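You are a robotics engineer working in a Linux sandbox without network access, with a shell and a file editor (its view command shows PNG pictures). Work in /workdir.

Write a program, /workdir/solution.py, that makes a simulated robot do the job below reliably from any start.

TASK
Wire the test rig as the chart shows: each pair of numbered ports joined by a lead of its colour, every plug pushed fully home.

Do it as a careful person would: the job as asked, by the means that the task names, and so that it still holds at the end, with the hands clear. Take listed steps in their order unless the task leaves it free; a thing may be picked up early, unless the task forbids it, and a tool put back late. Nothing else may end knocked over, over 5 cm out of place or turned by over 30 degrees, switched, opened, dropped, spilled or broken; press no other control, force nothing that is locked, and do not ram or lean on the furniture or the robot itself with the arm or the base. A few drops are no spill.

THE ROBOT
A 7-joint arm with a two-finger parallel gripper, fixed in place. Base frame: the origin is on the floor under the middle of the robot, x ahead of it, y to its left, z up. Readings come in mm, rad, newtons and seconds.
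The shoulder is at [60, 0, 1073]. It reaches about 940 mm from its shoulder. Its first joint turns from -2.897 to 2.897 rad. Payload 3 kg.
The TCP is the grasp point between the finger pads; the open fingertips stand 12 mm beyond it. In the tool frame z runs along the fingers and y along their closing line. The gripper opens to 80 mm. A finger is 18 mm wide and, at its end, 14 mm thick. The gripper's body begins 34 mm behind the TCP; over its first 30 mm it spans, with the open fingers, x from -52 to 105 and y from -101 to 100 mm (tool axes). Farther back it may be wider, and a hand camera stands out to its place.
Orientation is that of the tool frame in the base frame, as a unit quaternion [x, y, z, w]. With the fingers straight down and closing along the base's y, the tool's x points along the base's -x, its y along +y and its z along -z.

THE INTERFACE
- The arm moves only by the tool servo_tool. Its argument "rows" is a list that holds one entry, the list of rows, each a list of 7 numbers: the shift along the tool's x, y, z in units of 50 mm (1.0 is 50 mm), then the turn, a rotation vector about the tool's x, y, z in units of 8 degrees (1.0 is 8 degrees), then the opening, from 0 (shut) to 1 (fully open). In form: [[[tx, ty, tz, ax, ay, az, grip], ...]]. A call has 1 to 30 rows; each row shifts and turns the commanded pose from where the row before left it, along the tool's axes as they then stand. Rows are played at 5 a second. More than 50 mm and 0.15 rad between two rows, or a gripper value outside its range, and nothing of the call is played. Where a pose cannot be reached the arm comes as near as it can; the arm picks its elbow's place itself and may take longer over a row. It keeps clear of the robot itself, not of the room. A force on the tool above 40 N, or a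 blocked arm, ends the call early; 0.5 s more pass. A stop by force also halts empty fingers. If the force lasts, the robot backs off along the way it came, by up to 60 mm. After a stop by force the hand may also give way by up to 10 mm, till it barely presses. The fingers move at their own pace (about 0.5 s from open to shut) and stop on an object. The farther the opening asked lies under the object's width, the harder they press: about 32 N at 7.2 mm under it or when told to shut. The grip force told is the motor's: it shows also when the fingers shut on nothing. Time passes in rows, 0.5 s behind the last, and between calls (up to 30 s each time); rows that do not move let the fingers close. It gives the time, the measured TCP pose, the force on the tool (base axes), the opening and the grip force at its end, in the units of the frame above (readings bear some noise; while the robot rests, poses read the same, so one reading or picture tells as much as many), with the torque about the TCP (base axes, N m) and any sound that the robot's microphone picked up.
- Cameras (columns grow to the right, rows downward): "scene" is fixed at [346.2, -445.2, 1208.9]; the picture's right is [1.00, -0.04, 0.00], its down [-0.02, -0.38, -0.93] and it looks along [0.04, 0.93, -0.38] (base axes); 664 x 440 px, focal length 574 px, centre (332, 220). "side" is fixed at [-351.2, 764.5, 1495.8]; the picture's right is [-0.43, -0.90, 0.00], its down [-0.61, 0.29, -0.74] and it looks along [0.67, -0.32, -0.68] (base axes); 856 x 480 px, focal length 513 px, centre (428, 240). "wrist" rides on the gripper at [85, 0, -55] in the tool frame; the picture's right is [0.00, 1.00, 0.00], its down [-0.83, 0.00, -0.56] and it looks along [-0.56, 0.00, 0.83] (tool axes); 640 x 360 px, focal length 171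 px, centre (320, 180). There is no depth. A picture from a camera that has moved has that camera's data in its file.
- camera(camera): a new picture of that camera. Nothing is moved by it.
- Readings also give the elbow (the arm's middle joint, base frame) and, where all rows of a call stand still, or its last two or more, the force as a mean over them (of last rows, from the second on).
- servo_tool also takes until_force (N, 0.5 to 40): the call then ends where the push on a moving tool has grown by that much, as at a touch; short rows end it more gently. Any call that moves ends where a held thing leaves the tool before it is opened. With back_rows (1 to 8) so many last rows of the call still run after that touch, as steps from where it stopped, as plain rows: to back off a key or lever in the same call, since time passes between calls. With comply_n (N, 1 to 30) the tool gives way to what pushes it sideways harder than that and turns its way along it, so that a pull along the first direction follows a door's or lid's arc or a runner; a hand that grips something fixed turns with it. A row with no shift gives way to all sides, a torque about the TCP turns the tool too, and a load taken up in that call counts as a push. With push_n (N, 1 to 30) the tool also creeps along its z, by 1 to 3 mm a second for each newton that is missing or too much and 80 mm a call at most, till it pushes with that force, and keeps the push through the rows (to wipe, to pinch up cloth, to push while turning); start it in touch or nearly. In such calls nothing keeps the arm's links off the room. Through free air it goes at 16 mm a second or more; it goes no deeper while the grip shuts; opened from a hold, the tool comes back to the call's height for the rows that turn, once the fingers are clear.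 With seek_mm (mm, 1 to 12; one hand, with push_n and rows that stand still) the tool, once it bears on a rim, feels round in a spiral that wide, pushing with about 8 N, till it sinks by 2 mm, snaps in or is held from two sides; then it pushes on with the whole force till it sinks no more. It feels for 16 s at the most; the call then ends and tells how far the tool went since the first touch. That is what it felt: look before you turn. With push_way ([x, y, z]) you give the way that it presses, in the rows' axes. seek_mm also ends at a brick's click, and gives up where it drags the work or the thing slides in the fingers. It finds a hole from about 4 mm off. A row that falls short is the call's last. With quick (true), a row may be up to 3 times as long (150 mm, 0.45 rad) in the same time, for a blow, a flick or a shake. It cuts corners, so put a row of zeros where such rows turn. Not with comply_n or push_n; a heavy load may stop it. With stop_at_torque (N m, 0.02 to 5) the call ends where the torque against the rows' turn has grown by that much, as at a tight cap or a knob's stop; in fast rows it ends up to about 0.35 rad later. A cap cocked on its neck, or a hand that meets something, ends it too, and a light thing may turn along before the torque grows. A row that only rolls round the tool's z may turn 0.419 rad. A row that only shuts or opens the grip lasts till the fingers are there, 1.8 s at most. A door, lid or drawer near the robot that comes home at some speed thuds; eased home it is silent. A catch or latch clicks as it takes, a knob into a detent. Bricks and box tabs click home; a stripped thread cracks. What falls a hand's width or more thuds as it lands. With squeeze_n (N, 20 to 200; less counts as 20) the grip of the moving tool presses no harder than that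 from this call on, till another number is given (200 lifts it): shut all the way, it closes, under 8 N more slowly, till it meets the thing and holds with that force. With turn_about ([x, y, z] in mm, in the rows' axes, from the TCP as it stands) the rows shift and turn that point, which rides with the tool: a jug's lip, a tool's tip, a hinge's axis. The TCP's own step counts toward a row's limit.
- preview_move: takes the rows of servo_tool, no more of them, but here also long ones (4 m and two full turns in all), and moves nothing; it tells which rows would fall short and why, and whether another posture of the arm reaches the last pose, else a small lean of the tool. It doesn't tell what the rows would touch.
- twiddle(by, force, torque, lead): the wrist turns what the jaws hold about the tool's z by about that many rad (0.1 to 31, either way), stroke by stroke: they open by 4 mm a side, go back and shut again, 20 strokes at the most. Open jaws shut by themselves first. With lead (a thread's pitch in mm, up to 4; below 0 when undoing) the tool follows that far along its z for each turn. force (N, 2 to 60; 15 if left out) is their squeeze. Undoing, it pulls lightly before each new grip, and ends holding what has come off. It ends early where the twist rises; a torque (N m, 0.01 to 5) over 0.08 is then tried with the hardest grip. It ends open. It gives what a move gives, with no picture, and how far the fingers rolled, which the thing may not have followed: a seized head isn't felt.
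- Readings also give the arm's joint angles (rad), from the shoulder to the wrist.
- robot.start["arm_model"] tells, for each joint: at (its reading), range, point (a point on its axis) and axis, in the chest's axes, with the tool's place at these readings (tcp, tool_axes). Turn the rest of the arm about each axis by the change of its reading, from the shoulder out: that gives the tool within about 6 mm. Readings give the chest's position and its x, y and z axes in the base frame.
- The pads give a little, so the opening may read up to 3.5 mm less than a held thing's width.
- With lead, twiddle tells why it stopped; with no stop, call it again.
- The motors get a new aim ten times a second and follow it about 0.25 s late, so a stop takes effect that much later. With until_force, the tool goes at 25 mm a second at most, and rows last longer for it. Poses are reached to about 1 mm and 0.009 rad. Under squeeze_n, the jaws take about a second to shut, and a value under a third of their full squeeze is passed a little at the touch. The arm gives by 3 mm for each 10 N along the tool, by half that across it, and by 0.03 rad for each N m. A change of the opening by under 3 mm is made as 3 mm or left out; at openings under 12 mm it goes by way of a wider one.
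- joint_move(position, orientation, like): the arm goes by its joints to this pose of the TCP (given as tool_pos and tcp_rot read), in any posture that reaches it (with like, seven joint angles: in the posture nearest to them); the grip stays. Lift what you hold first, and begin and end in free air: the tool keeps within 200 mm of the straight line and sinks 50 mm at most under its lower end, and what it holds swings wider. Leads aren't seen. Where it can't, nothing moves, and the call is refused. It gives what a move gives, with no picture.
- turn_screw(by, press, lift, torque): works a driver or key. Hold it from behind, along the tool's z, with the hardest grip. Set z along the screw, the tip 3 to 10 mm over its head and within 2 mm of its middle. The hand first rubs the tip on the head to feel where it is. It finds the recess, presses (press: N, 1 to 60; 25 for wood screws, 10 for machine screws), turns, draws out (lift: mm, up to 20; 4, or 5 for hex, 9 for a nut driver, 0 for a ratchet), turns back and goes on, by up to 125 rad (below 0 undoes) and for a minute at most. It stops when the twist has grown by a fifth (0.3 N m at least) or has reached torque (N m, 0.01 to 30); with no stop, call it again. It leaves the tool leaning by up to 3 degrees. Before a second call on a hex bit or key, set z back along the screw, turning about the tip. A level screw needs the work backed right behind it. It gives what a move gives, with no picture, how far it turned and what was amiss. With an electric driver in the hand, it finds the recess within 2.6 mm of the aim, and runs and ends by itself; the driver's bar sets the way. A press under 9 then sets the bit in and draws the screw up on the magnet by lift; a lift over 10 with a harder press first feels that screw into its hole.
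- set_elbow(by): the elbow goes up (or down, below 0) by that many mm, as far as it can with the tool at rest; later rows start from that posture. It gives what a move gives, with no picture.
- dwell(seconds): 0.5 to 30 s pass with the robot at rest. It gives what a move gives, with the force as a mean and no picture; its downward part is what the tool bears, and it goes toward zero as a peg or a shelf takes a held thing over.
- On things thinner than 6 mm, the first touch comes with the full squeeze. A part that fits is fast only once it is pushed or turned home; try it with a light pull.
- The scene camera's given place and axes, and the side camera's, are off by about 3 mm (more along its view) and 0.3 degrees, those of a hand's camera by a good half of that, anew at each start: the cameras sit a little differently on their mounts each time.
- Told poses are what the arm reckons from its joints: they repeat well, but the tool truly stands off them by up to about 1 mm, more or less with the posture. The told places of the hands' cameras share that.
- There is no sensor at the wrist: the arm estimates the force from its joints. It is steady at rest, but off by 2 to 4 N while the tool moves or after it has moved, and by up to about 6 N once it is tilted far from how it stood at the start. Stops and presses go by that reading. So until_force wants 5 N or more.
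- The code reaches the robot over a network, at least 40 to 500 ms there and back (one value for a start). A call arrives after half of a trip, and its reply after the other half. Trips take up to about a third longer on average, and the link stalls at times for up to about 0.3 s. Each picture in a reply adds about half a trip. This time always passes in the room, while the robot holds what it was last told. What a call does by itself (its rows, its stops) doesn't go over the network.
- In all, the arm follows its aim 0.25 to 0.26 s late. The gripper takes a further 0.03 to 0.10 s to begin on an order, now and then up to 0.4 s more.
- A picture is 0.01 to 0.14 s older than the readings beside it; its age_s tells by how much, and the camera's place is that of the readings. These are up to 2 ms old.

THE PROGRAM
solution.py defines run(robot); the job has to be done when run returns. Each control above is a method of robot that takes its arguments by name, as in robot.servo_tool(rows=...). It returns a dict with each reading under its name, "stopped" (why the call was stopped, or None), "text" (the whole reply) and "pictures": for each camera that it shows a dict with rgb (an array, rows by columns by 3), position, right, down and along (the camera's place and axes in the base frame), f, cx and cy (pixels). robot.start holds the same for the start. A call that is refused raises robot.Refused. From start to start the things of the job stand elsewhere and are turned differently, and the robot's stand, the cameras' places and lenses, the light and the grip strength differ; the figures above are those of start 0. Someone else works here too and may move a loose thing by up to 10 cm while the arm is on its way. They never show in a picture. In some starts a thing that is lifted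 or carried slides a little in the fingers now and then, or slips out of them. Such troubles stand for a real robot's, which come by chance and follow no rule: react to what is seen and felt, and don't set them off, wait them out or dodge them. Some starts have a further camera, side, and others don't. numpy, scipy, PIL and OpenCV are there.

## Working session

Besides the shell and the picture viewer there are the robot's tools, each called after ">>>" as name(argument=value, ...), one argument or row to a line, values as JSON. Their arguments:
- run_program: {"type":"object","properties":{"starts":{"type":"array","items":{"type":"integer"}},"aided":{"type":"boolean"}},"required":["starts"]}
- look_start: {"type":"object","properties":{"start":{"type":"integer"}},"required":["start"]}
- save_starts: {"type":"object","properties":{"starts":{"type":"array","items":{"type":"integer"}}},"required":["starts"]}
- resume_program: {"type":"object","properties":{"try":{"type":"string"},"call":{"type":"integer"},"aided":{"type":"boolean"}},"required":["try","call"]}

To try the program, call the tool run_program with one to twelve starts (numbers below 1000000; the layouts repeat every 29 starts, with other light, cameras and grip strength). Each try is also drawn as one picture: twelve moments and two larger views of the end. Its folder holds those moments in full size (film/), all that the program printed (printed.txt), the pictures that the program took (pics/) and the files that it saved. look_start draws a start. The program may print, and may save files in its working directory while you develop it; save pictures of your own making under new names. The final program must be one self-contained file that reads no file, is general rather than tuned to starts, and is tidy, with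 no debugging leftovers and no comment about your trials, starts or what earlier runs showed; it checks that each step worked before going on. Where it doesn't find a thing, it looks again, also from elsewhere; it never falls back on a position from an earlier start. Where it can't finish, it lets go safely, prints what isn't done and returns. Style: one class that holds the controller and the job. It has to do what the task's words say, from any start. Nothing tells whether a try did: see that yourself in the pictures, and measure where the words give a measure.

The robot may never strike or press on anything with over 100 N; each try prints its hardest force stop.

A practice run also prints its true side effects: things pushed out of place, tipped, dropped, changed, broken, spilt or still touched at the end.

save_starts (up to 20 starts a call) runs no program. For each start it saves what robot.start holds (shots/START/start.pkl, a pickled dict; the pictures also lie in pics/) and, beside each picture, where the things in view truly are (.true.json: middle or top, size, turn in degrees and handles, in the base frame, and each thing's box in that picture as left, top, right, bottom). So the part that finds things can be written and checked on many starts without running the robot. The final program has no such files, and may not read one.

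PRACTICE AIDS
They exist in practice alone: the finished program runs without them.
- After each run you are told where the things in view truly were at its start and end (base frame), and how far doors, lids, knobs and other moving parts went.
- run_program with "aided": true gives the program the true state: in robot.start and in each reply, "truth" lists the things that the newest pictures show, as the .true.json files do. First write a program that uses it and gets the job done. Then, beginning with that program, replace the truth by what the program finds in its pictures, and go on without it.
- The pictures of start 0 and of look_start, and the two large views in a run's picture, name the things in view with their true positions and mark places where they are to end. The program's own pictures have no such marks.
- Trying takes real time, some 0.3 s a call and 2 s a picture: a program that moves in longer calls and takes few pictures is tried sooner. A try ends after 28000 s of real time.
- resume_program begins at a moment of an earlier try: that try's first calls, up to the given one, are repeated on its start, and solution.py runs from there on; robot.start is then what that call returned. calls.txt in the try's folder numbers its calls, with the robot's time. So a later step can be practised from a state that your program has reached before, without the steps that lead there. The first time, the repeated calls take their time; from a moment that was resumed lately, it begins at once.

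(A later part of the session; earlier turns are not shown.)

```bash
cd /workdir && wc -l main.py && sed -n 1,420p main.py
```

```text
1015 main.py
"""Wire the test rig: read the chart, then plug a lead into each pair of ports.

A lead is taken by one plug, lifted clear of the others and laid down on the way to its
first port, so that its other plug comes to lie on a free part of the bench. That plug is
told from the rest by following the cord, and goes into the second port. Lengths are in mm,
angles in rad. "along" and "out" are places by the rig: along its face and out in front of it.
"""
import cv2
import numpy as np
from scipy import ndimage as ndi
from scipy.optimize import least_squares
from scipy.spatial.transform import Rotation
LOG = None  #dbg
def log(*a):  #dbg
    if LOG: print(*[np.round(x, 2).tolist() if isinstance(x, (np.ndarray, float, np.floating)) else x for x in a], file=LOG, flush=True)  #dbg

COLOURS = ("red", "green", "blue")
UP = np.array([0.0, 0.0, 1.0])
FINGERS_DOWN = np.diag([-1.0, 1.0, -1.0])

# The rig: port centres along its face, from its middle, port 1 first.
PORTS = np.cumsum([0, 30, 40, 30, 30, 40, 30, 30, 30, 40, 30, 30, 40, 30.0]) - 215
PORT_HEIGHT, RING_RADIUS = 26.0, 9.0
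USUAL_BENCH_Z = 740.0

# A plug, along its axis from the middle of its body, and the cord between two plugs.
TAIL, FRONT, TIP, PLUG_RADIUS = -16.0, 16.0, 30.0, 6.0
SKIN = np.array([(x, r * np.cos(a), r * np.sin(a))
                 for x, r in ((FRONT, 5.2), (15, 6), (-11, 6), (TAIL, 3))
                 for a in np.linspace(0, 2 * np.pi, 24, endpoint=False)])
CORD = 305.0

# The hand: a held plug's depth under the TCP, and heights of the TCP above the bench.
GRIP_DEPTH, CLEAR_HEIGHT, HANG_HEIGHT = 8.5, 74.0, 375.0

# The map of the bench has 1 mm cells; this is the (along, out) of its first cell.
MAP_CORNER, MAP_SIZE = np.array([-600, -160]), (1200, 620)


# -------------------------------------------------------------------- geometry

def heading(yaw):
    return np.array([np.cos(yaw), np.sin(yaw), 0.0])


def wrap(angle):
    return (angle + np.pi) % (2 * np.pi) - np.pi


def hand_axes(angles):
    """Forward, left and up of the hand at (yaw, pitch, roll). The camera looks forward and down."""
    return Rotation.from_euler("ZYX", angles).as_matrix()


def plug_axes(pose):
    """A plug's pose is the middle of its body (x, y, z), the yaw of its pin and the pin's rise."""
    level, c, s = heading(pose[3]), np.cos(pose[4]), np.sin(pose[4])
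    return np.column_stack([c * level + s * UP, heading(pose[3] + np.pi / 2), c * UP - s * level])


def on_plug(pose, local):
    return pose[:3] + np.asarray(local, float) @ plug_axes(pose).T


def on_axis(pose, x):
    return pose[:3] + np.asarray(x, float)[..., None] * plug_axes(pose)[:, 0]


def axis_gap(a, b):
    x = np.linspace(-11, 11, 7)
    return np.linalg.norm(on_axis(a, x)[:, None, :2] - on_axis(b, x)[:, :2], axis=-1).min()


def grid(*ranges):
    return np.stack(np.meshgrid(*ranges, indexing="ij"), -1).reshape(-1, len(ranges)).astype(float)


def project(view, points):
    """Pixels (column, row) of points; pixel centres lie at whole numbers."""
    local = (np.asarray(points, float) - view["origin"]) @ view["axes"]
    return local[..., :2] / np.maximum(local[..., 2:], 1.0) * view["f"] + view["centre"]


def on_level(view, pixels, z):
    """Where the lines of sight of pixels meet the height z."""
    flat = (np.asarray(pixels, float) - view["centre"]) / view["f"]
    way = np.concatenate([flat, np.ones_like(flat[..., :1])], -1) @ view["axes"].T
    return view["origin"] + way * (z - view["origin"][2]) / np.minimum(way[..., 2:], -1e-3)


def pixels_per_mm(view, points):
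    return view["f"] / np.maximum((points - view["origin"]) @ view["axes"][:, 2], 20.0)


def sample(image, pixels):
    return ndi.map_coordinates(image, [pixels[..., 1], pixels[..., 0]], order=1, mode="constant")


# -------------------------------------------------------------------- pictures

def colour_maps(rgb):
    """Per colour: its excess over the others, that excess against brightness, and a soft mask."""
    r, g, b = np.moveaxis(rgb.astype(np.float32), -1, 0)
    chroma = np.stack([r - np.maximum(g, b), g - np.maximum(r, b), b - np.maximum(r, g)])
    purity = chroma / (rgb.max(-1) + np.float32(12))
    mask = np.clip((purity - np.float32([0.33, 0.17, 0.15])[:, None, None]) / 0.16 + 0.5, 0, 1)
    return dict(rgb=rgb, chroma=chroma, purity=purity, mask=mask,
                covered=np.maximum(mask, 0.7 * mask.max(0)),
                brass=np.minimum(r, g) - b + 0.5 * np.minimum(r - g, 0))


def find_rings(view):
    """Round coloured patches on a dark ground: rows of (column, row, colour)."""
    light = view["rgb"].max(-1).astype(float)
    dark = 0.62 * np.percentile(light, 60)
    found = []
    for colour in range(len(COLOURS)):
        coloured = (view["purity"][colour] > 0.2) & (view["chroma"][colour] > 14)
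        labels, _ = ndi.label(ndi.binary_fill_holes(coloured))
        for index, box in enumerate(ndi.find_objects(labels), 1):
            top, left = max(box[0].start - 3, 0), max(box[1].start - 3, 0)
            window = np.s_[top:box[0].stop + 3, left:box[1].stop + 3]
            patch = labels[window] == index
            if not 8 <= patch.sum() <= 1500:
                continue
            rows, cols = np.nonzero(patch)
            spread = np.linalg.eigvalsh(np.cov(cols, rows, bias=True) + np.eye(2) / 12)
            roundness = len(rows) / (4 * np.pi * np.sqrt(spread.prod()))
            rim = ndi.binary_dilation(patch, iterations=3) & ~ndi.binary_dilation(patch)
            if roundness > 0.9 and spread[1] < 16 * spread[0] and np.median(light[window][rim]) < dark:
                found.append((left + cols.mean(), top + rows.mean(), colour))
    return np.array(found).reshape(-1, 3)


def chart_wires(view, least):
    """The chart's wires, which are level bars with a leg at each end: (left, right, colour).

    The hand camera sees the chart upside down, so legs run down and port 1 is on the right."""
    light = ndi.gaussian_filter(view["rgb"].min(-1).astype(float), 0.6)
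    wires = []
    for colour, chroma in enumerate(view["chroma"]):
        chroma = np.maximum(chroma - np.maximum(ndi.median_filter(chroma, 15), 0), 0) * view["free"]
        line = chroma > least
        ridge = ndi.uniform_filter1d(chroma - ndi.grey_opening(chroma, (7, 1)), 3, axis=1) > least
        bars = ndi.binary_closing(ndi.binary_opening(ridge, np.ones((1, 4))), np.ones((1, 8)))
        labels, _ = ndi.label(bars, np.ones((3, 3)))
        for index, box in enumerate(ndi.find_objects(labels), 1):
            rows, cols = np.nonzero(labels[box] == index)
            if np.ptp(cols) < 4 or not 12 < box[0].start < light.shape[0] - 20:
                continue
            course = np.polyfit(cols + box[1].start, rows + box[0].start, 1)
            span = np.arange(box[1].start, box[1].stop)
            beside = [sample(light, np.column_stack([span, np.polyval(course, span) + d])) for d in (-4, 0, 4)]
            paper = np.percentile(light[box[0].start - 12:box[0].stop + 12, box[1]], 85)
            if abs(course[0]) > 0.2 or min(np.median(beside[0]), np.median(beside[2])) < 0.8 * paper:
                continue
            ends = []
            for near in (span[0] + np.arange(-5, 3), span[-1] + np.arange(-2, 6)):
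                below = np.polyval(course, near) + np.arange(3, 8)[:, None]
                leg = sample(chroma * line, np.stack(np.broadcast_arrays(near, below), -1)).mean(0)
                if leg.max() > 0.7 * least:
                    ends.append(np.average(near, weights=leg ** 2))
            if len(ends) == 2 and ends[1] - ends[0] > 6:
                wires.append((*ends, colour))
    return wires


def outline(view, pose, count=40):
    """A plug body's silhouette but for the cord's end: points on the plug, pixels and normals."""
    pixels = project(view, on_plug(pose, SKIN))
    hull = cv2.convexHull(pixels.astype(np.float32), returnPoints=False).ravel()
    hull = np.r_[hull, hull[0]]
    sides = np.diff(pixels[hull], axis=0)
    lengths = np.hypot(*sides.T) + 1e-9
    run = np.r_[0, np.cumsum(lengths)]
    at = (np.arange(count) + 0.5) / count * run[-1]
    side = np.searchsorted(run, at) - 1
    part = ((at - run[side]) / lengths[side])[:, None]
    local = SKIN[hull[side]] * (1 - part) + SKIN[hull[side + 1]] * part
    points = pixels[hull[side]] + part * sides[side]
    normals = sides[side, ::-1] * [1, -1] / lengths[side, None]
    normals *= np.sign(((points - points.mean(0)) * normals).sum())
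    keep = (local[:, 0] > TAIL + 1) | (np.abs(local[:, 1]) > 3.5)
    return local[keep], points[keep], normals[keep]


def shape_score(view, colour, pose, shifts=np.zeros((1, 2))):
    """How well a plug at this pose, shifted by so many pixels, explains the picture (1 at best)."""
    def mean(image, pixels):
        return sample(image, pixels + shifts[:, None]).mean(1)

    own, covered = view["mask"][colour], view["covered"][colour]
    _, points, normals = outline(view, pose)
    margin = max(1.3 * pixels_per_mm(view, pose[:3]), 1.0) * normals
    core = project(view, on_axis(pose, np.linspace(-12, 10, 8)))
    cord = project(view, on_axis(pose, [TAIL - 2, TAIL - 5]))
    pin = project(view, on_axis(pose, [TIP - 7, TIP - 4, TIP - 1]))
    return (1 - 1.5 * (1 - mean(covered, np.r_[points - margin, core])) - 0.7 * mean(own, points + margin)
            - 0.15 * (1 - mean(covered, cord) + mean(own, pin)) - np.maximum(0.6 - mean(own, core), 0))


def pin_score(view, pose):
    """How much more like brass the pin's place looks than the ground beside it (0 to 0.2)."""
    across = np.cross(plug_axes(pose)[:, 0], pose[:3] - view["origin"])
    across /= np.linalg.norm(across) + 1e-9
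    points = on_axis(pose, np.linspace(TIP - 8, TIP - 1.5, 6)) + np.array([-5, -1, 0, 1, 5])[:, None, None] * across
    lines = sample(view["brass"], project(view, points))
    return np.clip(np.median(lines[1:4].max(0) - np.maximum(lines[0], lines[4])), 0, 20) / 100


def body_edges(view, colour, pose, reach, wanted):
    """Where the colour ends near a plug's silhouette: points on the plug, normals, pixels found."""
    local, points, normals = outline(view, pose, 70)
    steps = np.arange(-reach - 1.5, reach + 1.51, 0.25)
    lines = points[:, None] + steps[:, None] * normals[:, None]
    chroma, own = sample(view["chroma"][colour], lines), sample(view["mask"][colour], lines)
    fall = ndi.gaussian_filter1d(chroma[:, 4:-8] - chroma[:, 8:-4], 1.5, axis=1)
    fall *= np.clip(own[:, :-12] - own[:, 12:], 0, 0.5) * np.exp(-0.3 * (steps[6:-6] / reach) ** 2)
    peak = fall.argmax(1)
    good = (fall.max(1) > 1.5) & (peak > 0) & (peak < fall.shape[1] - 1) & wanted(local)
    return local[good], normals[good], (points + steps[6:-6][peak, None] * normals)[good]


def fit_plug(views, colour, pose, doubt, wanted=lambda local: True):
    """Fit a plug's silhouette in the views; doubt tells how loosely each number of pose holds."""
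    start = pose = np.array(pose, float)
    doubt = np.array(doubt, float)
    for reach in (3.0, 2.0, 1.5):
        found = [body_edges(view, colour, pose, max(1.5, reach * pixels_per_mm(view, pose[:3])), wanted)
                 for view in views]

        def misfit(x):
            return np.concatenate([((project(view, on_plug(x, local)) - pixels) * normals).sum(1) / 0.8
                                   for view, (local, normals, pixels) in zip(views, found)])

        for _ in range(4):
            errors = misfit(pose)
            slope = np.column_stack([(misfit(pose + 1e-4 * unit) - errors) / 1e-4 for unit in np.eye(5)])
            weight = 1 / np.sqrt(1 + (errors / 0.7) ** 2)
            pose = pose - np.linalg.lstsq(np.vstack([slope * weight[:, None], np.diag(1 / doubt)]),
                                          np.r_[errors * weight, (pose - start) / doubt], rcond=None)[0]
    return pose


def best_plugs(plugs):
    """Of the sightings that overlap, the best one each."""
    kept = []
    for plug in sorted(plugs, key=lambda plug: -plug["rank"]):
        if all(other["colour"] != plug["colour"] or axis_gap(other["pose"], plug["pose"]) > 8 for other in kept):
            kept.append(plug)
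    return kept


def cell(places):
    """Index into a map of the bench for (along, out) places."""
    index = np.clip(np.rint(places - MAP_CORNER).astype(int), 0, np.array(MAP_SIZE) - 1)
    return index[..., 0], index[..., 1]


def follow_cord(bench, colour, start, way, ends):
    """Follow a cord on the map from start. Gives (cost, path) to each end (place, way in).

    Smooth paths are grown step by step; those that leave the colour, bend hard or don't have
    a cord's length cost more."""
    own = ndi.gaussian_filter(bench["mask"][colour], 1.0)
    crossed = ndi.gaussian_filter(np.delete(bench["mask"], colour, 0).max(0), 1.0)
    toll = np.minimum(np.clip(1 - own / 0.65, 0, 1), 1 - 0.75 * crossed)
    toll[~bench["seen"]] = 0.4
    step, turns = 4.0, np.radians(np.arange(-30, 31, 6))
    across = np.array([-np.sin(way), np.cos(way)])
    seeds = grid(np.arange(-4, 5), np.radians(np.arange(-24, 25, 8)))
    place, way, cost = start + seeds[:, :1] * across, way + seeds[:, 1], 0.05 * np.abs(seeds[:, 0])
    history, results = [(place, None)], [(np.inf, 0, 0)] * len(ends)
    for count in range(1, int(1.2 * CORD / step)):
        parent = np.repeat(np.arange(len(way)), len(turns))
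        turn = np.tile(turns, len(way))
        way = way[parent] + turn
        place = place[parent] + step * np.column_stack([np.cos(way), np.sin(way)])
        cost = cost[parent] + toll[cell(place)] + 1.5 * turn ** 2
        order = np.argsort(cost)[:12000]
        key = np.rint(place[order] / 1.5) @ [1e5, 1e2] + np.rint(way[order] % (2 * np.pi) / 0.15)
        order = order[np.sort(np.unique(key, return_index=True)[1])[:3000]]
        place, way, cost = place[order], way[order], cost[order]
        history.append((place, parent[order]))
        for index, (end, way_in) in enumerate(ends):
            total = (cost + ((place - end) ** 2).sum(1) / 25 + 2 * wrap(way - way_in) ** 2
                     + ((count * step - CORD) / 22) ** 2)
            results[index] = min(results[index], (total.min(), count, total.argmin()))
    traced = []
    for total, count, index in results:
        path = []
        for place, parent in history[count:0:-1]:
            path.append(place[index])
            index = parent[index]
        traced.append((total, np.array(path[::-1])))
    return traced


class Wiring:
    """The controller and the job."""

    def __init__(self, robot):
        self.robot = robot
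        self.note(robot.start)
        self.aim, self.angles = self.position.copy(), np.zeros(3)
        self.believe(1.0)
        self.opening = 80.0
        self.mount = np.zeros(6)
        self.pairs = []
        self.plugged = set()
        self.entry_errors = []
        self.mishaps = []
        self.looks = 0  #dbg

    # ----------------------------------------------------------------- the arm

    def note(self, reply):
        self.reply = reply
        self.position = np.array(reply["tool_pos"], float)
        self.hand = Rotation.from_quat(reply["tcp_rot"]).as_matrix() @ FINGERS_DOWN

    def believe(self, share):
        """Draw the pose that the arm is thought to aim at toward the measured one."""
        self.aim = self.aim + share * (self.position - self.aim)
        self.angles = self.angles + share * wrap(Rotation.from_matrix(self.hand).as_euler("ZYX") - self.angles)

    def follow(self, poses, step=40.0, **options):
        """Go through poses (position, angles); False if the arm was stopped on the way."""
        path, last = [], np.r_[self.aim, self.angles]
        for position, angles in poses:
            goal = np.r_[position, angles]
            count = max(np.linalg.norm(goal[:3] - last[:3]) / step, np.abs(goal[3:] - last[3:]).sum() / 0.135, 1)
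            path += list(np.linspace(last, goal, int(np.ceil(count)) + 1)[1:])
            last = goal
        for first in range(0, len(path), 30):
            rows = []
            for pose in path[first:first + 30]:
                before, after = (hand_axes(angles) @ FINGERS_DOWN for angles in (self.angles, pose[3:]))
                turn = Rotation.from_matrix(before.T @ after).as_rotvec(degrees=True)
                rows.append([*((pose[:3] - self.aim) @ before / 50), *(turn / 8), self.opening / 80])
                self.aim, self.angles = pose[:3], pose[3:]
            self.note(self.robot.servo_tool(rows=[np.array(rows).tolist()], **options))
            if self.reply["stopped"]:
                if "until_force" not in options and "push_n" not in options: log("STOP", self.reply["t"], self.reply["stopped"], self.position - self.aim, self.reply["joint angles"])  #dbg
                self.believe(1.0)
                return False
        if np.linalg.norm(self.position - self.aim) > 3 and not options: log("OFF", self.reply["t"], self.position - self.aim, self.reply["joint angles"])  #dbg
        if "until_force" not in options:
            self.believe(0.4)
        return True

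    def move(self, position, yaw=None, pitch=0.0, roll=0.0, **options):
        return self.follow([(position, (self.angles[0] if yaw is None else yaw, pitch, roll))], **options)

    def shift(self, by, **options):
        return self.follow([(self.aim + by, self.angles)], **options)

    def grip(self, opening):
        self.opening = opening
        self.shift(0.0)

    def rise(self, height=CLEAR_HEIGHT):
        lack = self.bench + height - self.aim[2]
        return lack < 3 or self.shift(lack * UP, step=20)

    def holds_plug(self):
        return 9.3 < self.reply["opening"] < 12.4

    def reachable_yaw(self, pose):
        """The plug's yaw, counted so that the last joint gets there within its range."""
        middle = np.arctan2(pose[1], pose[0]) + np.radians(45)
        return middle + wrap(pose[3] - middle)

    def raise_elbow(self):
        """Long moves swing the elbow sideways, which costs the wrist its range."""
        if abs(self.reply["joint angles"][2]) > 0.4:
            before = self.reply["joint angles"]  #dbg
            self.note(self.robot.set_elbow(by=150))
            log("elbow", before, self.reply["joint angles"], self.position - self.aim)  #dbg
            self.believe(0.5)

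    # -------------------------------------------------------------- the camera

    def view_of(self, picture):
        told = (np.array(picture["position"], float),
                np.column_stack([picture["right"], picture["down"], picture["along"]]))
        return self.corrected(dict(colour_maps(picture["rgb"]), told=told, f=picture["f"],
                                   centre=np.array([picture["cx"], picture["cy"]]) - 0.5), self.mount)

    def corrected(self, view, mount):
        """The view with the camera's mounting error (a shift and a turn in its axes) taken out."""
        origin, axes = view["told"]
        return dict(view, origin=origin + axes @ mount[:3],
                    axes=axes @ Rotation.from_rotvec(mount[3:]).as_matrix())

    def look(self):
        """A picture of the hand camera; "free" marks what the hand itself doesn't hide."""
        view = self.view_of(self.robot.camera(camera="wrist")["pictures"]["wrist"])
        self.looks += 1  #dbg
        half = self.reply["opening"] / 2
        finger = np.r_[grid([-11, 11], [half - 1, half + 16], [-14]), grid([-12, 12], [half - 1, half + 27], [17, 36])]
        free = np.ones(view["rgb"].shape[:2], np.uint8)
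        for part in (finger, finger * [1, -1, 1], grid([-25, 25], [-110, 110], [33, 45])):
            corners = project(view, self.position + part @ self.hand.T)
            cv2.fillConvexPoly(free, cv2.convexHull(np.rint(corners).astype(np.int32)), 0)
        return dict(view, free=free.astype(np.float32))

    def look_down(self, along, out, height, pitch):
        """A picture with the camera itself at this place, facing the rig."""
        angles = (self.facing, pitch, 0.0)
        self.rise()
        self.follow([(self.spot(along, out, height) - hand_axes(angles) @ [-85, 0, 55], angles)])
        return self.look()

    # ----------------------------------------------------------------- the rig

    def place_rig(self, rig):
        """rig: the middle of the row of ports (x, y, z) and the yaw that points into them."""
        self.rig = np.array(rig, float)
        self.facing = self.rig[3]
```

```bash
cd /workdir && sed -n 420,900p main.py
```

```text
        self.facing = self.rig[3]
        self.inward, self.along = heading(self.facing), heading(self.facing - np.pi / 2)
        self.bench = self.rig[2] - PORT_HEIGHT
        self.ports = self.rig[:3] + PORTS[:, None] * self.along

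    def spot(self, along, out, height):
        along, out, height = (np.asarray(x, float)[..., None] for x in (along, out, height))
        return self.rig[:3] + along * self.along - out * self.inward + (height - PORT_HEIGHT) * UP

    def place(self, points):
        """(along, out) of points."""
        return (points - self.rig[:3]) @ np.column_stack([self.along, -self.inward])

    def map_way(self, yaw):
        """A yaw as an angle on the map of the bench."""
        return self.facing - np.pi / 2 - yaw

    def home_pose(self, port):
        return np.r_[self.ports[port] - FRONT * self.inward, self.facing, 0.0]

    def match_ports(self, view):
        """The rig's pose from a view in which the spacing of its ports is recognised, or None."""
        level = USUAL_BENCH_Z + PORT_HEIGHT
        points = on_level(view, find_rings(view)[:, :2], level)[:, :2] @ [1, 1j]
        points = points[np.abs(points) < 1100]
        eye = view["origin"][:2] @ [1, 1j]
        first, second = np.nonzero(PORTS[None] - PORTS[:, None] > 200)
        best, best_score = None, 9.5
        for a in points:
            for b in points:
                unit = (b - a) / (PORTS[second] - PORTS[first])
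                fits = np.abs(np.abs(unit) - 1) < 0.25
                if ((b - a) * np.conj(a - eye)).imag >= 0 or not fits.any():
                    continue
                unit, middle = unit[fits], (a - unit * PORTS[first])[fits]
                miss = np.abs((middle[:, None] + unit[:, None] * PORTS)[..., None] - points).min(-1)
                score = np.maximum(1 - (miss / 6) ** 2, 0).sum(1)
                if score.max() > best_score:
                    best_score, best = score.max(), (middle[score.argmax()], unit[score.argmax()])
        if best is None:
            return None
        seen = np.array([best[0].real, best[0].imag, level])
        return np.r_[view["origin"] + (seen - view["origin"]) / abs(best[1]), np.angle(best[1] * 1j)]

    def ring_pixels(self, view):
        """Where the middles of the rings' outlines fall in the view."""
        angle = np.linspace(0, 2 * np.pi, 16, endpoint=False)[:, None]
        rim = project(view, self.ports[:, None] + RING_RADIUS * (np.cos(angle) * self.along + np.sin(angle) * UP))
        after = np.roll(rim, -1, 1)
        area = rim[..., 0] * after[..., 1] - rim[..., 1] * after[..., 0]
        return ((rim + after) * area[..., None]).sum(1) / (3 * area.sum(1, keepdims=True) + 1e-9)

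    def fit_rig(self, views):
        """Fit the rig's pose and the camera's mounting together, and note the ports' colours."""
        rings = [find_rings(view) for view in views]
        for reach in (9.0, 4.0, 2.0):
            matches = []
            for view, found in zip(views, rings):
                view = self.corrected(view, self.mount)
                miss = np.linalg.norm(self.ring_pixels(view)[:, None] - found[:, :2], axis=-1)
                seen = np.nonzero(miss.min(1, initial=99) < reach * pixels_per_mm(view, self.ports))[0]
                matches.append((seen, found[miss[seen].argmin(1)] if len(seen) else found[:0]))

            def misfit(x):
                self.place_rig(x[:4])
                errors = [(self.ring_pixels(self.corrected(view, x[4:]))[seen] - found[:, :2]).ravel()
                          for view, (seen, found) in zip(views, matches)]
                return np.concatenate(errors + [x[4:] / [5, 5, 7, 0.006, 0.006, 0.006]])

            fit = least_squares(misfit, np.r_[self.rig, self.mount], loss="soft_l1", f_scale=0.5, x_scale="jac")
            self.place_rig(fit.x[:4])
            self.mount = fit.x[4:]
        votes = np.zeros((len(PORTS), len(COLOURS)))
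        for seen, found in matches:
            votes[seen, found[:, 2].astype(int)] += 1
        self.port_colours = votes.argmax(1)
        return votes.sum(1)

    def find_rig(self):
        """Look round, first where the fixed camera points, then measure the rig from close by."""
        scene = self.view_of(self.robot.start["pictures"]["scene"])
        target = on_level(scene, scene["centre"], USUAL_BENCH_Z + 60)
        self.opening = 0.0
        for radius, height in ((400, 1010), (450, 1050), (340, 1010)):
            for turn in (0.1, -0.3, 0.5, -0.7, 0.9):
                bearing = np.clip(np.arctan2(target[1], target[0]) + turn, -2.0, 2.0)
                self.move(radius * heading(bearing) + height * UP, bearing, -0.15)
                rig = self.match_ports(self.look())
                if rig is not None and self.measure_rig(rig):
                    return True
        return False

    def measure_rig(self, rig):
        self.place_rig(rig)
        self.move(self.spot(0, 110, 160), self.facing, -0.25)
        views = [self.look()]
        if np.count_nonzero(self.fit_rig(views)) < 10:
            return False
        for along, out, height, turn, pitch in ((-110, 80, 80, -0.6, 0), (-70, 10, 110, 0, 0.35), (-30, 80, 70, 0, 0),
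                                                (70, 10, 110, 0, 0.35), (110, 80, 80, 0.6, 0)):
            self.move(self.spot(along, out, height), self.facing + turn, pitch)
            views.append(self.look())
        sightings = self.fit_rig(views)
        log("rig", self.rig[:3], float(np.degrees(self.facing)), self.mount[:3], np.degrees(self.mount[3:]), sightings, self.port_colours)  #dbg
        if LOG: np.save("cal.npy", np.r_[self.rig, self.mount, self.port_colours])  #dbg
        return sightings.min() >= 1 and sightings.sum() >= 35

    def chart_pairs(self, view):
        """The pairs of ports on the chart, if it has one wire to each port in that port's colour."""
        for least in (12, 9, 16, 7, 21):
            wires = chart_wires(view, least)
            if len(wires) * 2 == len(PORTS):
                ends = np.array(wires)[:, :2]
                ports = np.argsort(np.argsort(-ends.ravel())).reshape(-1, 2)
                if (self.port_colours[ports] == np.array(wires)[:, 2:]).all():
                    return sorted(tuple(sorted(pair)) for pair in ports.tolist())
        return []

    def read_chart(self):
        """Read the chart from several places till two readings agree."""
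        readings = []
        for along, out, height, pitch in ((30, -40, 275, -0.35), (-20, -30, 265, -0.4), (70, -50, 290, -0.35),
                                          (-70, -50, 290, -0.35), (0, 10, 270, -0.45), (0, -70, 300, -0.3),
                                          (110, -20, 260, -0.45), (-110, -20, 260, -0.45)):
            self.rise(150)
            self.move(self.spot(along, out, height), self.facing, pitch)
            pairs = self.chart_pairs(self.look())
            log("chart", self.looks, pairs)  #dbg
            if pairs and pairs in readings:
                break
            readings.append(pairs)
        self.pairs = pairs or max(readings, key=len)
        return bool(self.pairs)

    def obstacle_height(self, points):
        """The height above the bench, at points, of the rig, the plugs in it and the chart behind."""
        along, out = np.moveaxis(self.place(points), -1, 0)
        height = np.where((np.abs(along) < 257) & (out < 4) & (out > -62), 6.0, 0.0)
        for port in self.plugged:
            height[(np.abs(along - PORTS[port]) < 6) & (out < 34) & (out > 0)] = 32
        height[(np.abs(along) < 232) & (out < 2) & (out > -58)] = 50
        height[np.hypot(np.abs(along) - 200, out + 49) < 13] = 61
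        return np.maximum(height, np.where(np.abs(along) < 280, -2.2 * (out + 62), 0))

    def lowest_grasp(self, pose):
        """How low above the bench the TCP can go at this plug, and the roll that it takes."""
        underside = np.r_[grid([-22, 0, 22], np.linspace(-101, 101, 51), [34]),
                          grid([-105, -85, -65], [-18, 18], [38]), grid([52], [-30, 30], [50]),
                          grid([-9, 9], [-25, -18, -11, 11, 18, 25], [-12.3]), grid([-10, 10], [-36, 36], [16])]
        options = []
        for roll in (0.0, 0.03, -0.03, 0.06, -0.06):
            points = underside @ hand_axes((pose[3], 0, roll)).T
            low = (self.obstacle_height(pose[:3] + points) + 1.0 - points[:, 2]).max()
            options.append((max(low, pose[2] - self.bench + GRIP_DEPTH), abs(roll), roll))
        return min(options)[::2]

    # --------------------------------------------------------------- the leads

    def plugs_in(self, view, near=None, radius=0.0):
        """The loose plugs in a view (within radius of near), as dicts of colour, pose and scores."""
        level, eye = self.bench + PLUG_RADIUS, view["origin"]
        ground = on_level(view, np.stack(np.meshgrid(*map(np.arange, view["free"].shape[::-1])), -1), level)
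        along, out = np.moveaxis(self.place(ground), -1, 0)
        slant = np.linalg.norm(ground[..., :2] - eye[:2], axis=-1) / (eye[2] - level)
        usable = ((slant < 1.35) & (np.abs(along) < 570) & (out < self.edge + 5) & (out > -150)
                  & ((out > 4) | (np.abs(along) > 240)) & ndi.binary_erosion(view["free"], iterations=6))
        if near is not None:
            usable &= np.linalg.norm(ground[..., :2] - near[:2], axis=-1) < radius
        for port in self.plugged:
            body = on_level(view, project(view, on_axis(self.home_pose(port), [-10, 0, 10])), level)
            usable &= np.linalg.norm(ground[:, :, None] - body, axis=-1).min(-1) > 11
        scale = pixels_per_mm(view, ground)
        yaws = np.arange(24) * np.pi / 12
        found = []
        for colour, mask in enumerate(view["mask"]):
            width = cv2.distanceTransform((mask > 0.5).astype(np.uint8), cv2.DIST_L2, 5) / scale * usable
            peaks = zip(*np.nonzero((width > 4.2) & (width < 16) & (width == ndi.maximum_filter(width, 3))))
            seeds = []
            for peak in sorted(peaks, key=lambda peak: -width[peak]):
                if all(np.linalg.norm(ground[peak] - ground[seed]) > 9 for seed in seeds):
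                    seeds.append(peak)
            for seed in seeds[:60]:
                shifts = grid(range(-3, 4), range(-3, 4)) * 2.2 * scale[seed]
                scores = np.array([shape_score(view, colour, np.r_[ground[seed], yaw, 0], shifts) for yaw in yaws])
                if scores.max() < 0.4:
                    continue
                best = scores.max(1).argmax()
                opposite = (best + np.array([11, 12, 13])) % 24
                for turn in (best, opposite[scores[opposite].max(1).argmax()]):
                    middle = on_level(view, seed[::-1] + shifts[scores[turn].argmax()], level)
                    pose = fit_plug([view], colour, np.r_[middle, yaws[turn], 0], (5, 5, 0.3, 0.3, 0.02))
                    shape = shape_score(view, colour, pose)[0]
                    score = shape + pin_score(view, pose)
                    if shape > 0.45 and score > 0.6:
                        found.append(dict(colour=colour, pose=pose, view=view, shape=shape, score=score,
                                          rank=score - 0.12 * slant[seed]))
        return best_plugs(found)

    def bench_map(self, views):
        """The bench from above, each cell taken from the nearest view that shows it."""
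        places = np.stack(np.meshgrid(*map(np.arange, MAP_SIZE), indexing="ij"), -1) + MAP_CORNER
        points = self.spot(places[..., 0], places[..., 1], 3.0)
        nearest = np.full(MAP_SIZE, np.inf)
        mask, rgb = np.zeros((len(COLOURS), *MAP_SIZE), np.float32), np.zeros((*MAP_SIZE, 3), np.uint8)
        for view in views:
            pixels = project(view, points).astype(np.float32)
            distance = np.linalg.norm(points - view["origin"], axis=-1)
            better = ((cv2.remap(view["free"], pixels, None, cv2.INTER_LINEAR) > 0.99) & (distance < nearest)
                      & (distance < 2.0 * (view["origin"][2] - self.bench)))
            nearest[better] = distance[better]
            rgb[better] = cv2.remap(view["rgb"], pixels, None, cv2.INTER_LINEAR)[better]
            for colour, seen in enumerate(view["mask"]):
                mask[colour][better] = cv2.remap(seen, pixels, None, cv2.INTER_LINEAR)[better]
        return dict(mask=mask, rgb=rgb, seen=np.isfinite(nearest))

    def front_edge(self, bench):
        """How far out the bench reaches: to where its colour, or the sight of it, ends."""
        rows = np.median(bench["rgb"][200:-200].astype(float), axis=0)[60 - MAP_CORNER[1]:]
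        tint = (rows + 1) / (rows + 1).sum(1, keepdims=True)
        other = np.abs(tint - np.median(tint[:120], axis=0)).sum(1) > 0.06
        other[:120], other[-1] = False, True
        return 60.0 + other.argmax()

    def cord_end(self, view, pose):
        """Where a plug's cord shows to begin on the map, and the way from the cord into the plug."""
        return self.place(on_level(view, project(view, on_axis(pose, TAIL)), self.bench + 3)), self.map_way(pose[3])

    def survey(self):
        """Look over the whole bench: its map, its loose plugs and which of them share a lead."""
        stops = np.array([-330, -110, 110, 330]) * (1 if self.place(self.aim)[0] < 0 else -1)
        self.rise()
        self.opening = 0.0
        views = [self.look_down(along, 205, 245, 0.4) for along in stops]
        self.raise_elbow()
        self.map = self.bench_map(views)
        self.edge = self.front_edge(self.map)
        self.loose = best_plugs([plug for view in views for plug in self.plugs_in(view)])
        ends = [self.cord_end(plug["view"], plug["pose"]) for plug in self.loose]
        links = []
        for index, plug in enumerate(self.loose):
            plug["mate"], plug["path"] = None, np.zeros((0, 2))
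            others = [other for other in range(index) if self.loose[other]["colour"] == plug["colour"]
                      and np.linalg.norm(ends[other][0] - ends[index][0]) < CORD + 20]
            if others:
                traced = follow_cord(self.map, plug["colour"], ends[index][0], ends[index][1] + np.pi,
                                     [ends[other] for other in others])
                links += [(cost, index, other, path) for other, (cost, path) in zip(others, traced)]
        for cost, one, other, path in sorted(links, key=lambda link: link[0]):
            one, other = self.loose[one], self.loose[other]
            if cost < 18 and one["mate"] is None and other["mate"] is None:
                one.update(mate=other, path=path)
                other.update(mate=one, path=path[::-1])
                one["cost"] = other["cost"] = cost  #dbg
        log("survey", self.looks, self.reply["t"], "edge", self.edge, "loose", len(self.loose), [(COLOURS[p["colour"]][0], *self.place(p["pose"][:3]).round().astype(int).tolist(), round(float(p["score"]), 2), round(float(p.get("cost", -1)), 1), 4 * len(p["path"])) for p in self.loose])  #dbg
        if LOG: dbg_map(self, self.map, self.loose, [p["path"] for p in self.loose])  #dbg
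        return views

    def clutter(self, view, pose, xs, ys):
        """The share of the bench at xs, and ys to both sides of a plug, that leads cover."""
        local = grid(xs, np.r_[ys, -ys], [0])
        points = on_plug(np.r_[pose[:2], self.bench + 3, pose[3], 0], local)
        pixels = project(view, points)
        body = cv2.convexHull(project(view, on_plug(pose, SKIN)).astype(np.float32))
        beside = np.array([cv2.pointPolygonTest(body, tuple(pixel), True) < -1.5 for pixel in pixels.tolist()])
        return (sample(view["mask"].max(0), pixels) * beside).mean()

    def grasp_cost(self, plug):
        """How unpromising a plug is: hemmed in, badly seen, hard to get at or missed before."""
        view, pose = plug["view"], plug["pose"]
        return (14 * self.clutter(view, pose, np.arange(-11, 12, 2), np.arange(8, 27, 2))
                + 14 * self.clutter(view, pose, np.arange(-55, 33, 2), np.arange(11, 28, 2))
                + 8 * max(1.0 - plug["score"], 0)
                + min(2.5 * (self.lowest_grasp(pose)[0] - PLUG_RADIUS - GRIP_DEPTH), 20)
                + 1.5 * sum(np.linalg.norm(pose[:2] - place[:2]) < 15 for place in self.mishaps))

    def choose(self, pairs):
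        """The plug to take next and its pair of ports; a wired lead shouldn't bury loose ones."""
        options = []
        for plug in self.loose:
            mate = plug["mate"]
            others = [other for other in self.loose if other is not plug and other is not mate]
            cost = self.grasp_cost(plug) + (2.0 if mate is None else 0.4 * min(self.grasp_cost(mate), 4))
            cost += 0.5 * self.buried(plug)
            for pair in pairs:
                if self.port_colours[pair[0]] != plug["colour"]:
                    continue
                left, right = PORTS[list(pair)]
                reach = 32 + (CORD - (right - left)) / 2 + 40
                outside = [max(left - 20 - along, along - right - 20, out - reach)
                           for along, out in (self.place(other["pose"][:3]) for other in others)]
                buries = np.clip(1 - np.array(outside) / 35, 0, 1).sum()
                way = abs(self.place(plug["pose"][:3])[0] - (left + right) / 2)
                options.append((cost + 0.6 * buries + way / 600, plug, pair))
        log("options", [(round(float(o[0]), 1), *self.place(o[1]["pose"][:3]).round().astype(int).tolist(), o[2]) for o in sorted(options, key=lambda o: o[0])[:4]])  #dbg
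        return min(options, key=lambda option: option[0])[1:] if options else (None, None)

    def buried(self, plug):
        """A count of the places where leads of other colours lie across this plug's cord."""
        cells = cell(plug["path"])
        over = np.delete(self.map["mask"], plug["colour"], 0).max(0)[cells] > self.map["mask"][plug["colour"]][cells] + 0.1
        return ndi.label(over)[1] if len(over) else 0

    def room(self, without):
        """For each cell of the map, the distance to anything but free bench and the given lead."""
        taken = (self.map["mask"].max(0) > 0.4).astype(np.uint8)
        if without is not None and without["mate"] is not None:
            tips = [self.place(on_axis(end["pose"], FRONT)) for end in (without, without["mate"])]
            line = np.rint(np.vstack([tips[0], without["path"], tips[1]]) - MAP_CORNER).astype(np.int32)
            cv2.polylines(taken, [line[:, ::-1].copy()], False, 0, 22)
        taken = cv2.morphologyEx(taken, cv2.MORPH_OPEN, np.ones((2, 2), np.uint8))
        taken[~self.map["seen"]] = 1
        taken[:, :40 - MAP_CORNER[1]] = taken[:, int(self.edge) - 20 - MAP_CORNER[1]:] = 1
        return cv2.distanceTransform(1 - taken, cv2.DIST_L2, 5)

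    def plan_landing(self, plug, pair):
        """The port to serve first, and the free place where the lead's far plug is to come down."""
        room = self.room(plug)
        places = grid(np.arange(-420, 421, 10), np.arange(100, self.edge - 60, 10))
        options = []
        for port in pair:
            distance = np.linalg.norm(places - [PORTS[port], 45], axis=1)
            worth = np.minimum(room[cell(places)], 75) - 0.12 * np.abs(distance - 225) - 1000 * (distance > 255)
            options.append((worth.max(), port, places[worth.argmax()]))
        log("landing", *max(options, key=lambda option: option[0]))  #dbg
        return max(options, key=lambda option: option[0])[1:]

    def find_mate(self, port, expected):
        """The loose plug at the far end of the lead in this port, which should lie near expected."""
        colour = self.port_colours[port]
        self.rise()
        self.opening = 80.0
        for lean, out, height in ((0.25, 195, 230), (0.0, 230, 290), (0.6, 170, 260)):
            view = self.look_down(PORTS[port] + lean * (expected[0] - PORTS[port]), out, height, 0.25)
            plugs = [plug for plug in self.plugs_in(view, self.ports[port], CORD + 65) if plug["colour"] == colour]
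            start, way = self.cord_end(view, self.home_pose(port))
            bench = self.bench_map([view])
            traced = follow_cord(bench, colour, start, way + np.pi, [self.cord_end(view, plug["pose"]) for plug in plugs])
            for plug, (cost, _) in zip(plugs, traced):
                unmoved = any(old["mate"] is not None and np.linalg.norm(old["pose"][:2] - plug["pose"][:2]) < 5
                              and abs(wrap(old["pose"][3] - plug["pose"][3])) < 0.2 for old in self.loose)
                astray = np.linalg.norm(self.place(plug["pose"][:3]) - expected)
                plug["doubt"] = cost + 8 * unmoved + min(astray / 20, 6) + 10 * max(1 - plug["score"], 0)
            log("mate", self.looks, expected, [(*self.place(p["pose"][:3]).round().astype(int).tolist(), round(float(p["score"]), 2), round(float(c), 1), round(float(p["doubt"]), 1)) for p, (c, _) in zip(plugs, traced)])  #dbg
            if LOG: dbg_map(self, bench, plugs, [min(traced, key=lambda t: t[0])[1]] if traced else [])  #dbg
            plugs.sort(key=lambda plug: plug["doubt"])
            if plugs and plugs[0]["doubt"] < min([22] + [plug["doubt"] - 4 for plug in plugs[1:]]):
                return plugs[0]
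        return None

    # ---------------------------------------------------------------- handling

    def pick(self, plug):
        """Look at a plug from two sides and take it by its body, pin forward."""
        colour, pose = plug["colour"], plug["pose"]
        self.rise()
        self.opening = 30.0
        left = heading(pose[3] + np.pi / 2)
        aside = 65 * left * (1 if left @ (self.spot(0, 200, 0) - pose[:3]) > 0 else -1)
        views = []
        for offset in (aside, 0.0):
            above = np.r_[pose[:2], self.bench + CLEAR_HEIGHT]
            self.move(above + 25 * heading(pose[3]) + offset, self.reachable_yaw(pose) if not views else None)
            views.append(self.look())
            seen = [other["pose"] for other in self.plugs_in(views[-1], pose, 32)
                    if other["colour"] == colour and np.linalg.norm(other["pose"][:2] - pose[:2]) < 16]
            if not seen:
                log("pick: not there", self.looks)  #dbg
                return False
            before, pose = pose, min(seen, key=lambda other: np.linalg.norm(other[:2] - pose[:2]))
            if abs(wrap(pose[3] - before[3])) > 0.6:
                log("pick: turned", self.looks)  #dbg
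                return False
        pose = np.r_[(pose[:3] + before[:3]) / 2, pose[3:]]
        pose = max((fit_plug(views, colour, pose + [0, 0, lift, 0, 0], (6, 6, 6, 0.3, 0.2)) for lift in (0, 5)),
                   key=lambda fit: sum(shape_score(view, colour, fit)[0] for view in views))
        pose[2] = max(pose[2] - 0.7, self.bench + PLUG_RADIUS)
        hemmed = self.clutter(views[-1], pose, np.arange(-11, 12, 1), np.arange(7, 27, 1))
        height, roll = self.lowest_grasp(pose)
        log("pick", self.looks, self.reply["t"], COLOURS[colour], self.place(pose[:3]), "h", pose[2] - self.bench, "yaw", float(np.degrees(self.angles[0] - self.facing)), "rise", float(np.degrees(pose[4])), "shape", np.array([shape_score(v, colour, pose)[0] for v in views]), "hemmed", hemmed, "tcp", height, roll)  #dbg
        if height > pose[2] - self.bench + GRIP_DEPTH + 2.5:
            return False
        self.opening = 19.0 if hemmed > 0.03 else 22.0
        yaw = self.angles[0] + wrap(pose[3] - self.angles[0])
        target = np.r_[pose[:2], self.bench + height]
        if not self.follow([(target + rise * UP, (yaw, 0, roll)) for rise in (50, 18)], step=16):
            return False
        if not self.move(target, yaw, 0, roll, step=5, until_force=7):
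            log("  touched at", self.position[2] - self.bench)  #dbg
            if self.position[2] > target[2] + 4:
                return False
        self.grip(0.0)
        log("  grip", self.reply["opening"], self.reply["grasp_force"], (self.position - target) @ self.hand, self.reply["force"], self.reply["joint angles"])  #dbg
        return self.shift(25 * UP, step=10) and self.holds_plug()

    def lay_out(self, port, landing):
        """Lift the lead clear, set its far plug down at landing and lay the cord toward the port."""
        along, out = self.place(self.aim)
        top = self.spot(np.clip(along, -300, 300), np.clip(out, 130, self.edge - 110), HANG_HEIGHT)
        yaw = self.angles[0]
        above = self.spot(landing[0], landing[1] - 40, HANG_HEIGHT)
        level = (self.facing, 0, 0)
        return (self.follow([(top, (yaw, 0, 0)), (above, level)], step=24) and self.holds_plug()
                and self.follow([(above - 55 * UP, level), (self.spot(PORTS[port], 40, 90), level)], step=18))

    def held_pose(self, colour):
        """The pose of the plug in the fingers, in the hand's axes; None if none is seen there."""
        view = self.look()
        view.update(origin=(view["origin"] - self.position) @ self.hand, axes=self.hand.T @ view["axes"])

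        def beyond_pads(local):
            return (local[:, 0] < -10) | (np.abs(local[:, 1]) < 4.2)

        guesses = [np.array([x, 0, -GRIP_DEPTH + z, 0, rise])
                   for x, z, rise in grid([-5, 0, 5], [-2, 0, 2, 4], np.radians(np.arange(-30, 31, 6)))]
        shifts = grid([-2, 0, 2], [0])
        guess = max(guesses, key=lambda pose: shape_score(view, colour, pose, shifts).max() - (pose[0] / 22) ** 2)
        pose = fit_plug([view], colour, guess, (1.5, 1.5, 2.0, 0.003, 0.15), beyond_pads)
        shape = shape_score(view, colour, pose)[0]
        log("  held", self.looks, pose[:3], float(np.degrees(pose[4])), "shape", shape, "guess", guess[[0, 2]], float(np.degrees(guess[4])), "opening", self.reply["opening"])  #dbg
        return pose if shape > 0.55 else None

    def insert(self, port):
        """Bring the held plug to the port, feel it in and press it home. True if it's left there."""
        colour = self.port_colours[port]
        for attempt in range(3):
            if not (self.move(self.spot(PORTS[port], 36, 90), self.facing, step=22) and self.holds_plug()):
                return False
            held = self.held_pose(colour)
            if held is None or not -0.33 < held[4] < 0.22 or not -6 < held[0] < 9:
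                return False
            angles = (self.facing, held[4], 0.0)
            tip = on_axis(held, TIP)
            usual = np.median(self.entry_errors[-5:], axis=0) if self.entry_errors else 0.0
            start = self.ports[port] - 5 * self.inward - hand_axes(angles) @ tip + usual
            if not (self.follow([(start + 30 * UP, angles), (start, angles)], step=12) and self.holds_plug()):
                self.rise()
                continue
            if np.linalg.norm(self.position - start) > 0.8:
                self.follow([(start, angles)])
            t0, p0 = self.reply["t"], self.position - start  #dbg
            self.push(seek_mm=4 + attempt)
            error = self.position + self.hand @ tip - self.ports[port]
            depth = error @ self.inward
            log("  seek", port + 1, "start", p0 @ self.hand, "err", error @ hand_axes((self.facing, 0, 0)), "dt", self.reply["t"] - t0, "ang", np.degrees(self.angles - angles), (self.reply["stopped"] or "none")[17:45], self.reply["opening"])  #dbg
            if depth > 6 and self.holds_plug():
                self.entry_errors.append(error - depth * self.inward)
                self.press_and_release()
                return self.settle(port)
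            self.shift(-(max(depth, 0) + 7) * self.inward, step=4)
            self.rise()
        return False

    def push(self, **options):
        way = self.inward @ hand_axes(self.angles) @ FINGERS_DOWN
        self.note(self.robot.servo_tool(rows=[[[0.0] * 7] * 5], push_n=30, push_way=way.tolist(), **options))
        self.believe(1.0)

    def press_and_release(self):
        """Press the plug in the fingers firmly on into its port, then let go of it."""
        p0 = self.position  #dbg
        if self.shift(6.5 * self.inward, step=1.5, until_force=30):
            log("  press: no stop", self.reply["force"])  #dbg
            self.shift((self.position - self.aim) @ self.inward * self.inward)
        log("  press", (self.position - p0) @ self.hand, np.array(self.reply["force"]) @ self.hand, (self.reply["stopped"] or "none")[17:60])  #dbg
        self.grip(18.0)
        self.rise()

    def standing_out(self, view, port):
        """How far the plug in a port stands out of it; None if there is no plug in it."""
        colour, home = self.port_colours[port], self.home_pose(port)
        view = dict(view, origin=(view["origin"] - home[:3]) @ plug_axes(home), axes=plug_axes(home).T @ view["axes"])
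        guesses = [np.array([-x, 0, 0, 0, 0.0]) for x in range(0, 13, 2)]
        guess = max(guesses, key=lambda pose: shape_score(view, colour, pose)[0] + pose[0] / 100)
        pose = fit_plug([view], colour, guess, (4, 1.5, 0.1, 0.02, 0.005), lambda local: local[:, 0] < 2)
        shape = shape_score(view, colour, pose)[0]
        log("  port", port + 1, self.looks, pose[:3], "shape", shape)  #dbg
        return -pose[0] if shape > 0.4 and abs(pose[1]) < 3 else None

    def settle(self, port):
        """See that a port's plug is home, and press it again if not. False if the port is empty."""
        for _ in range(3):
```

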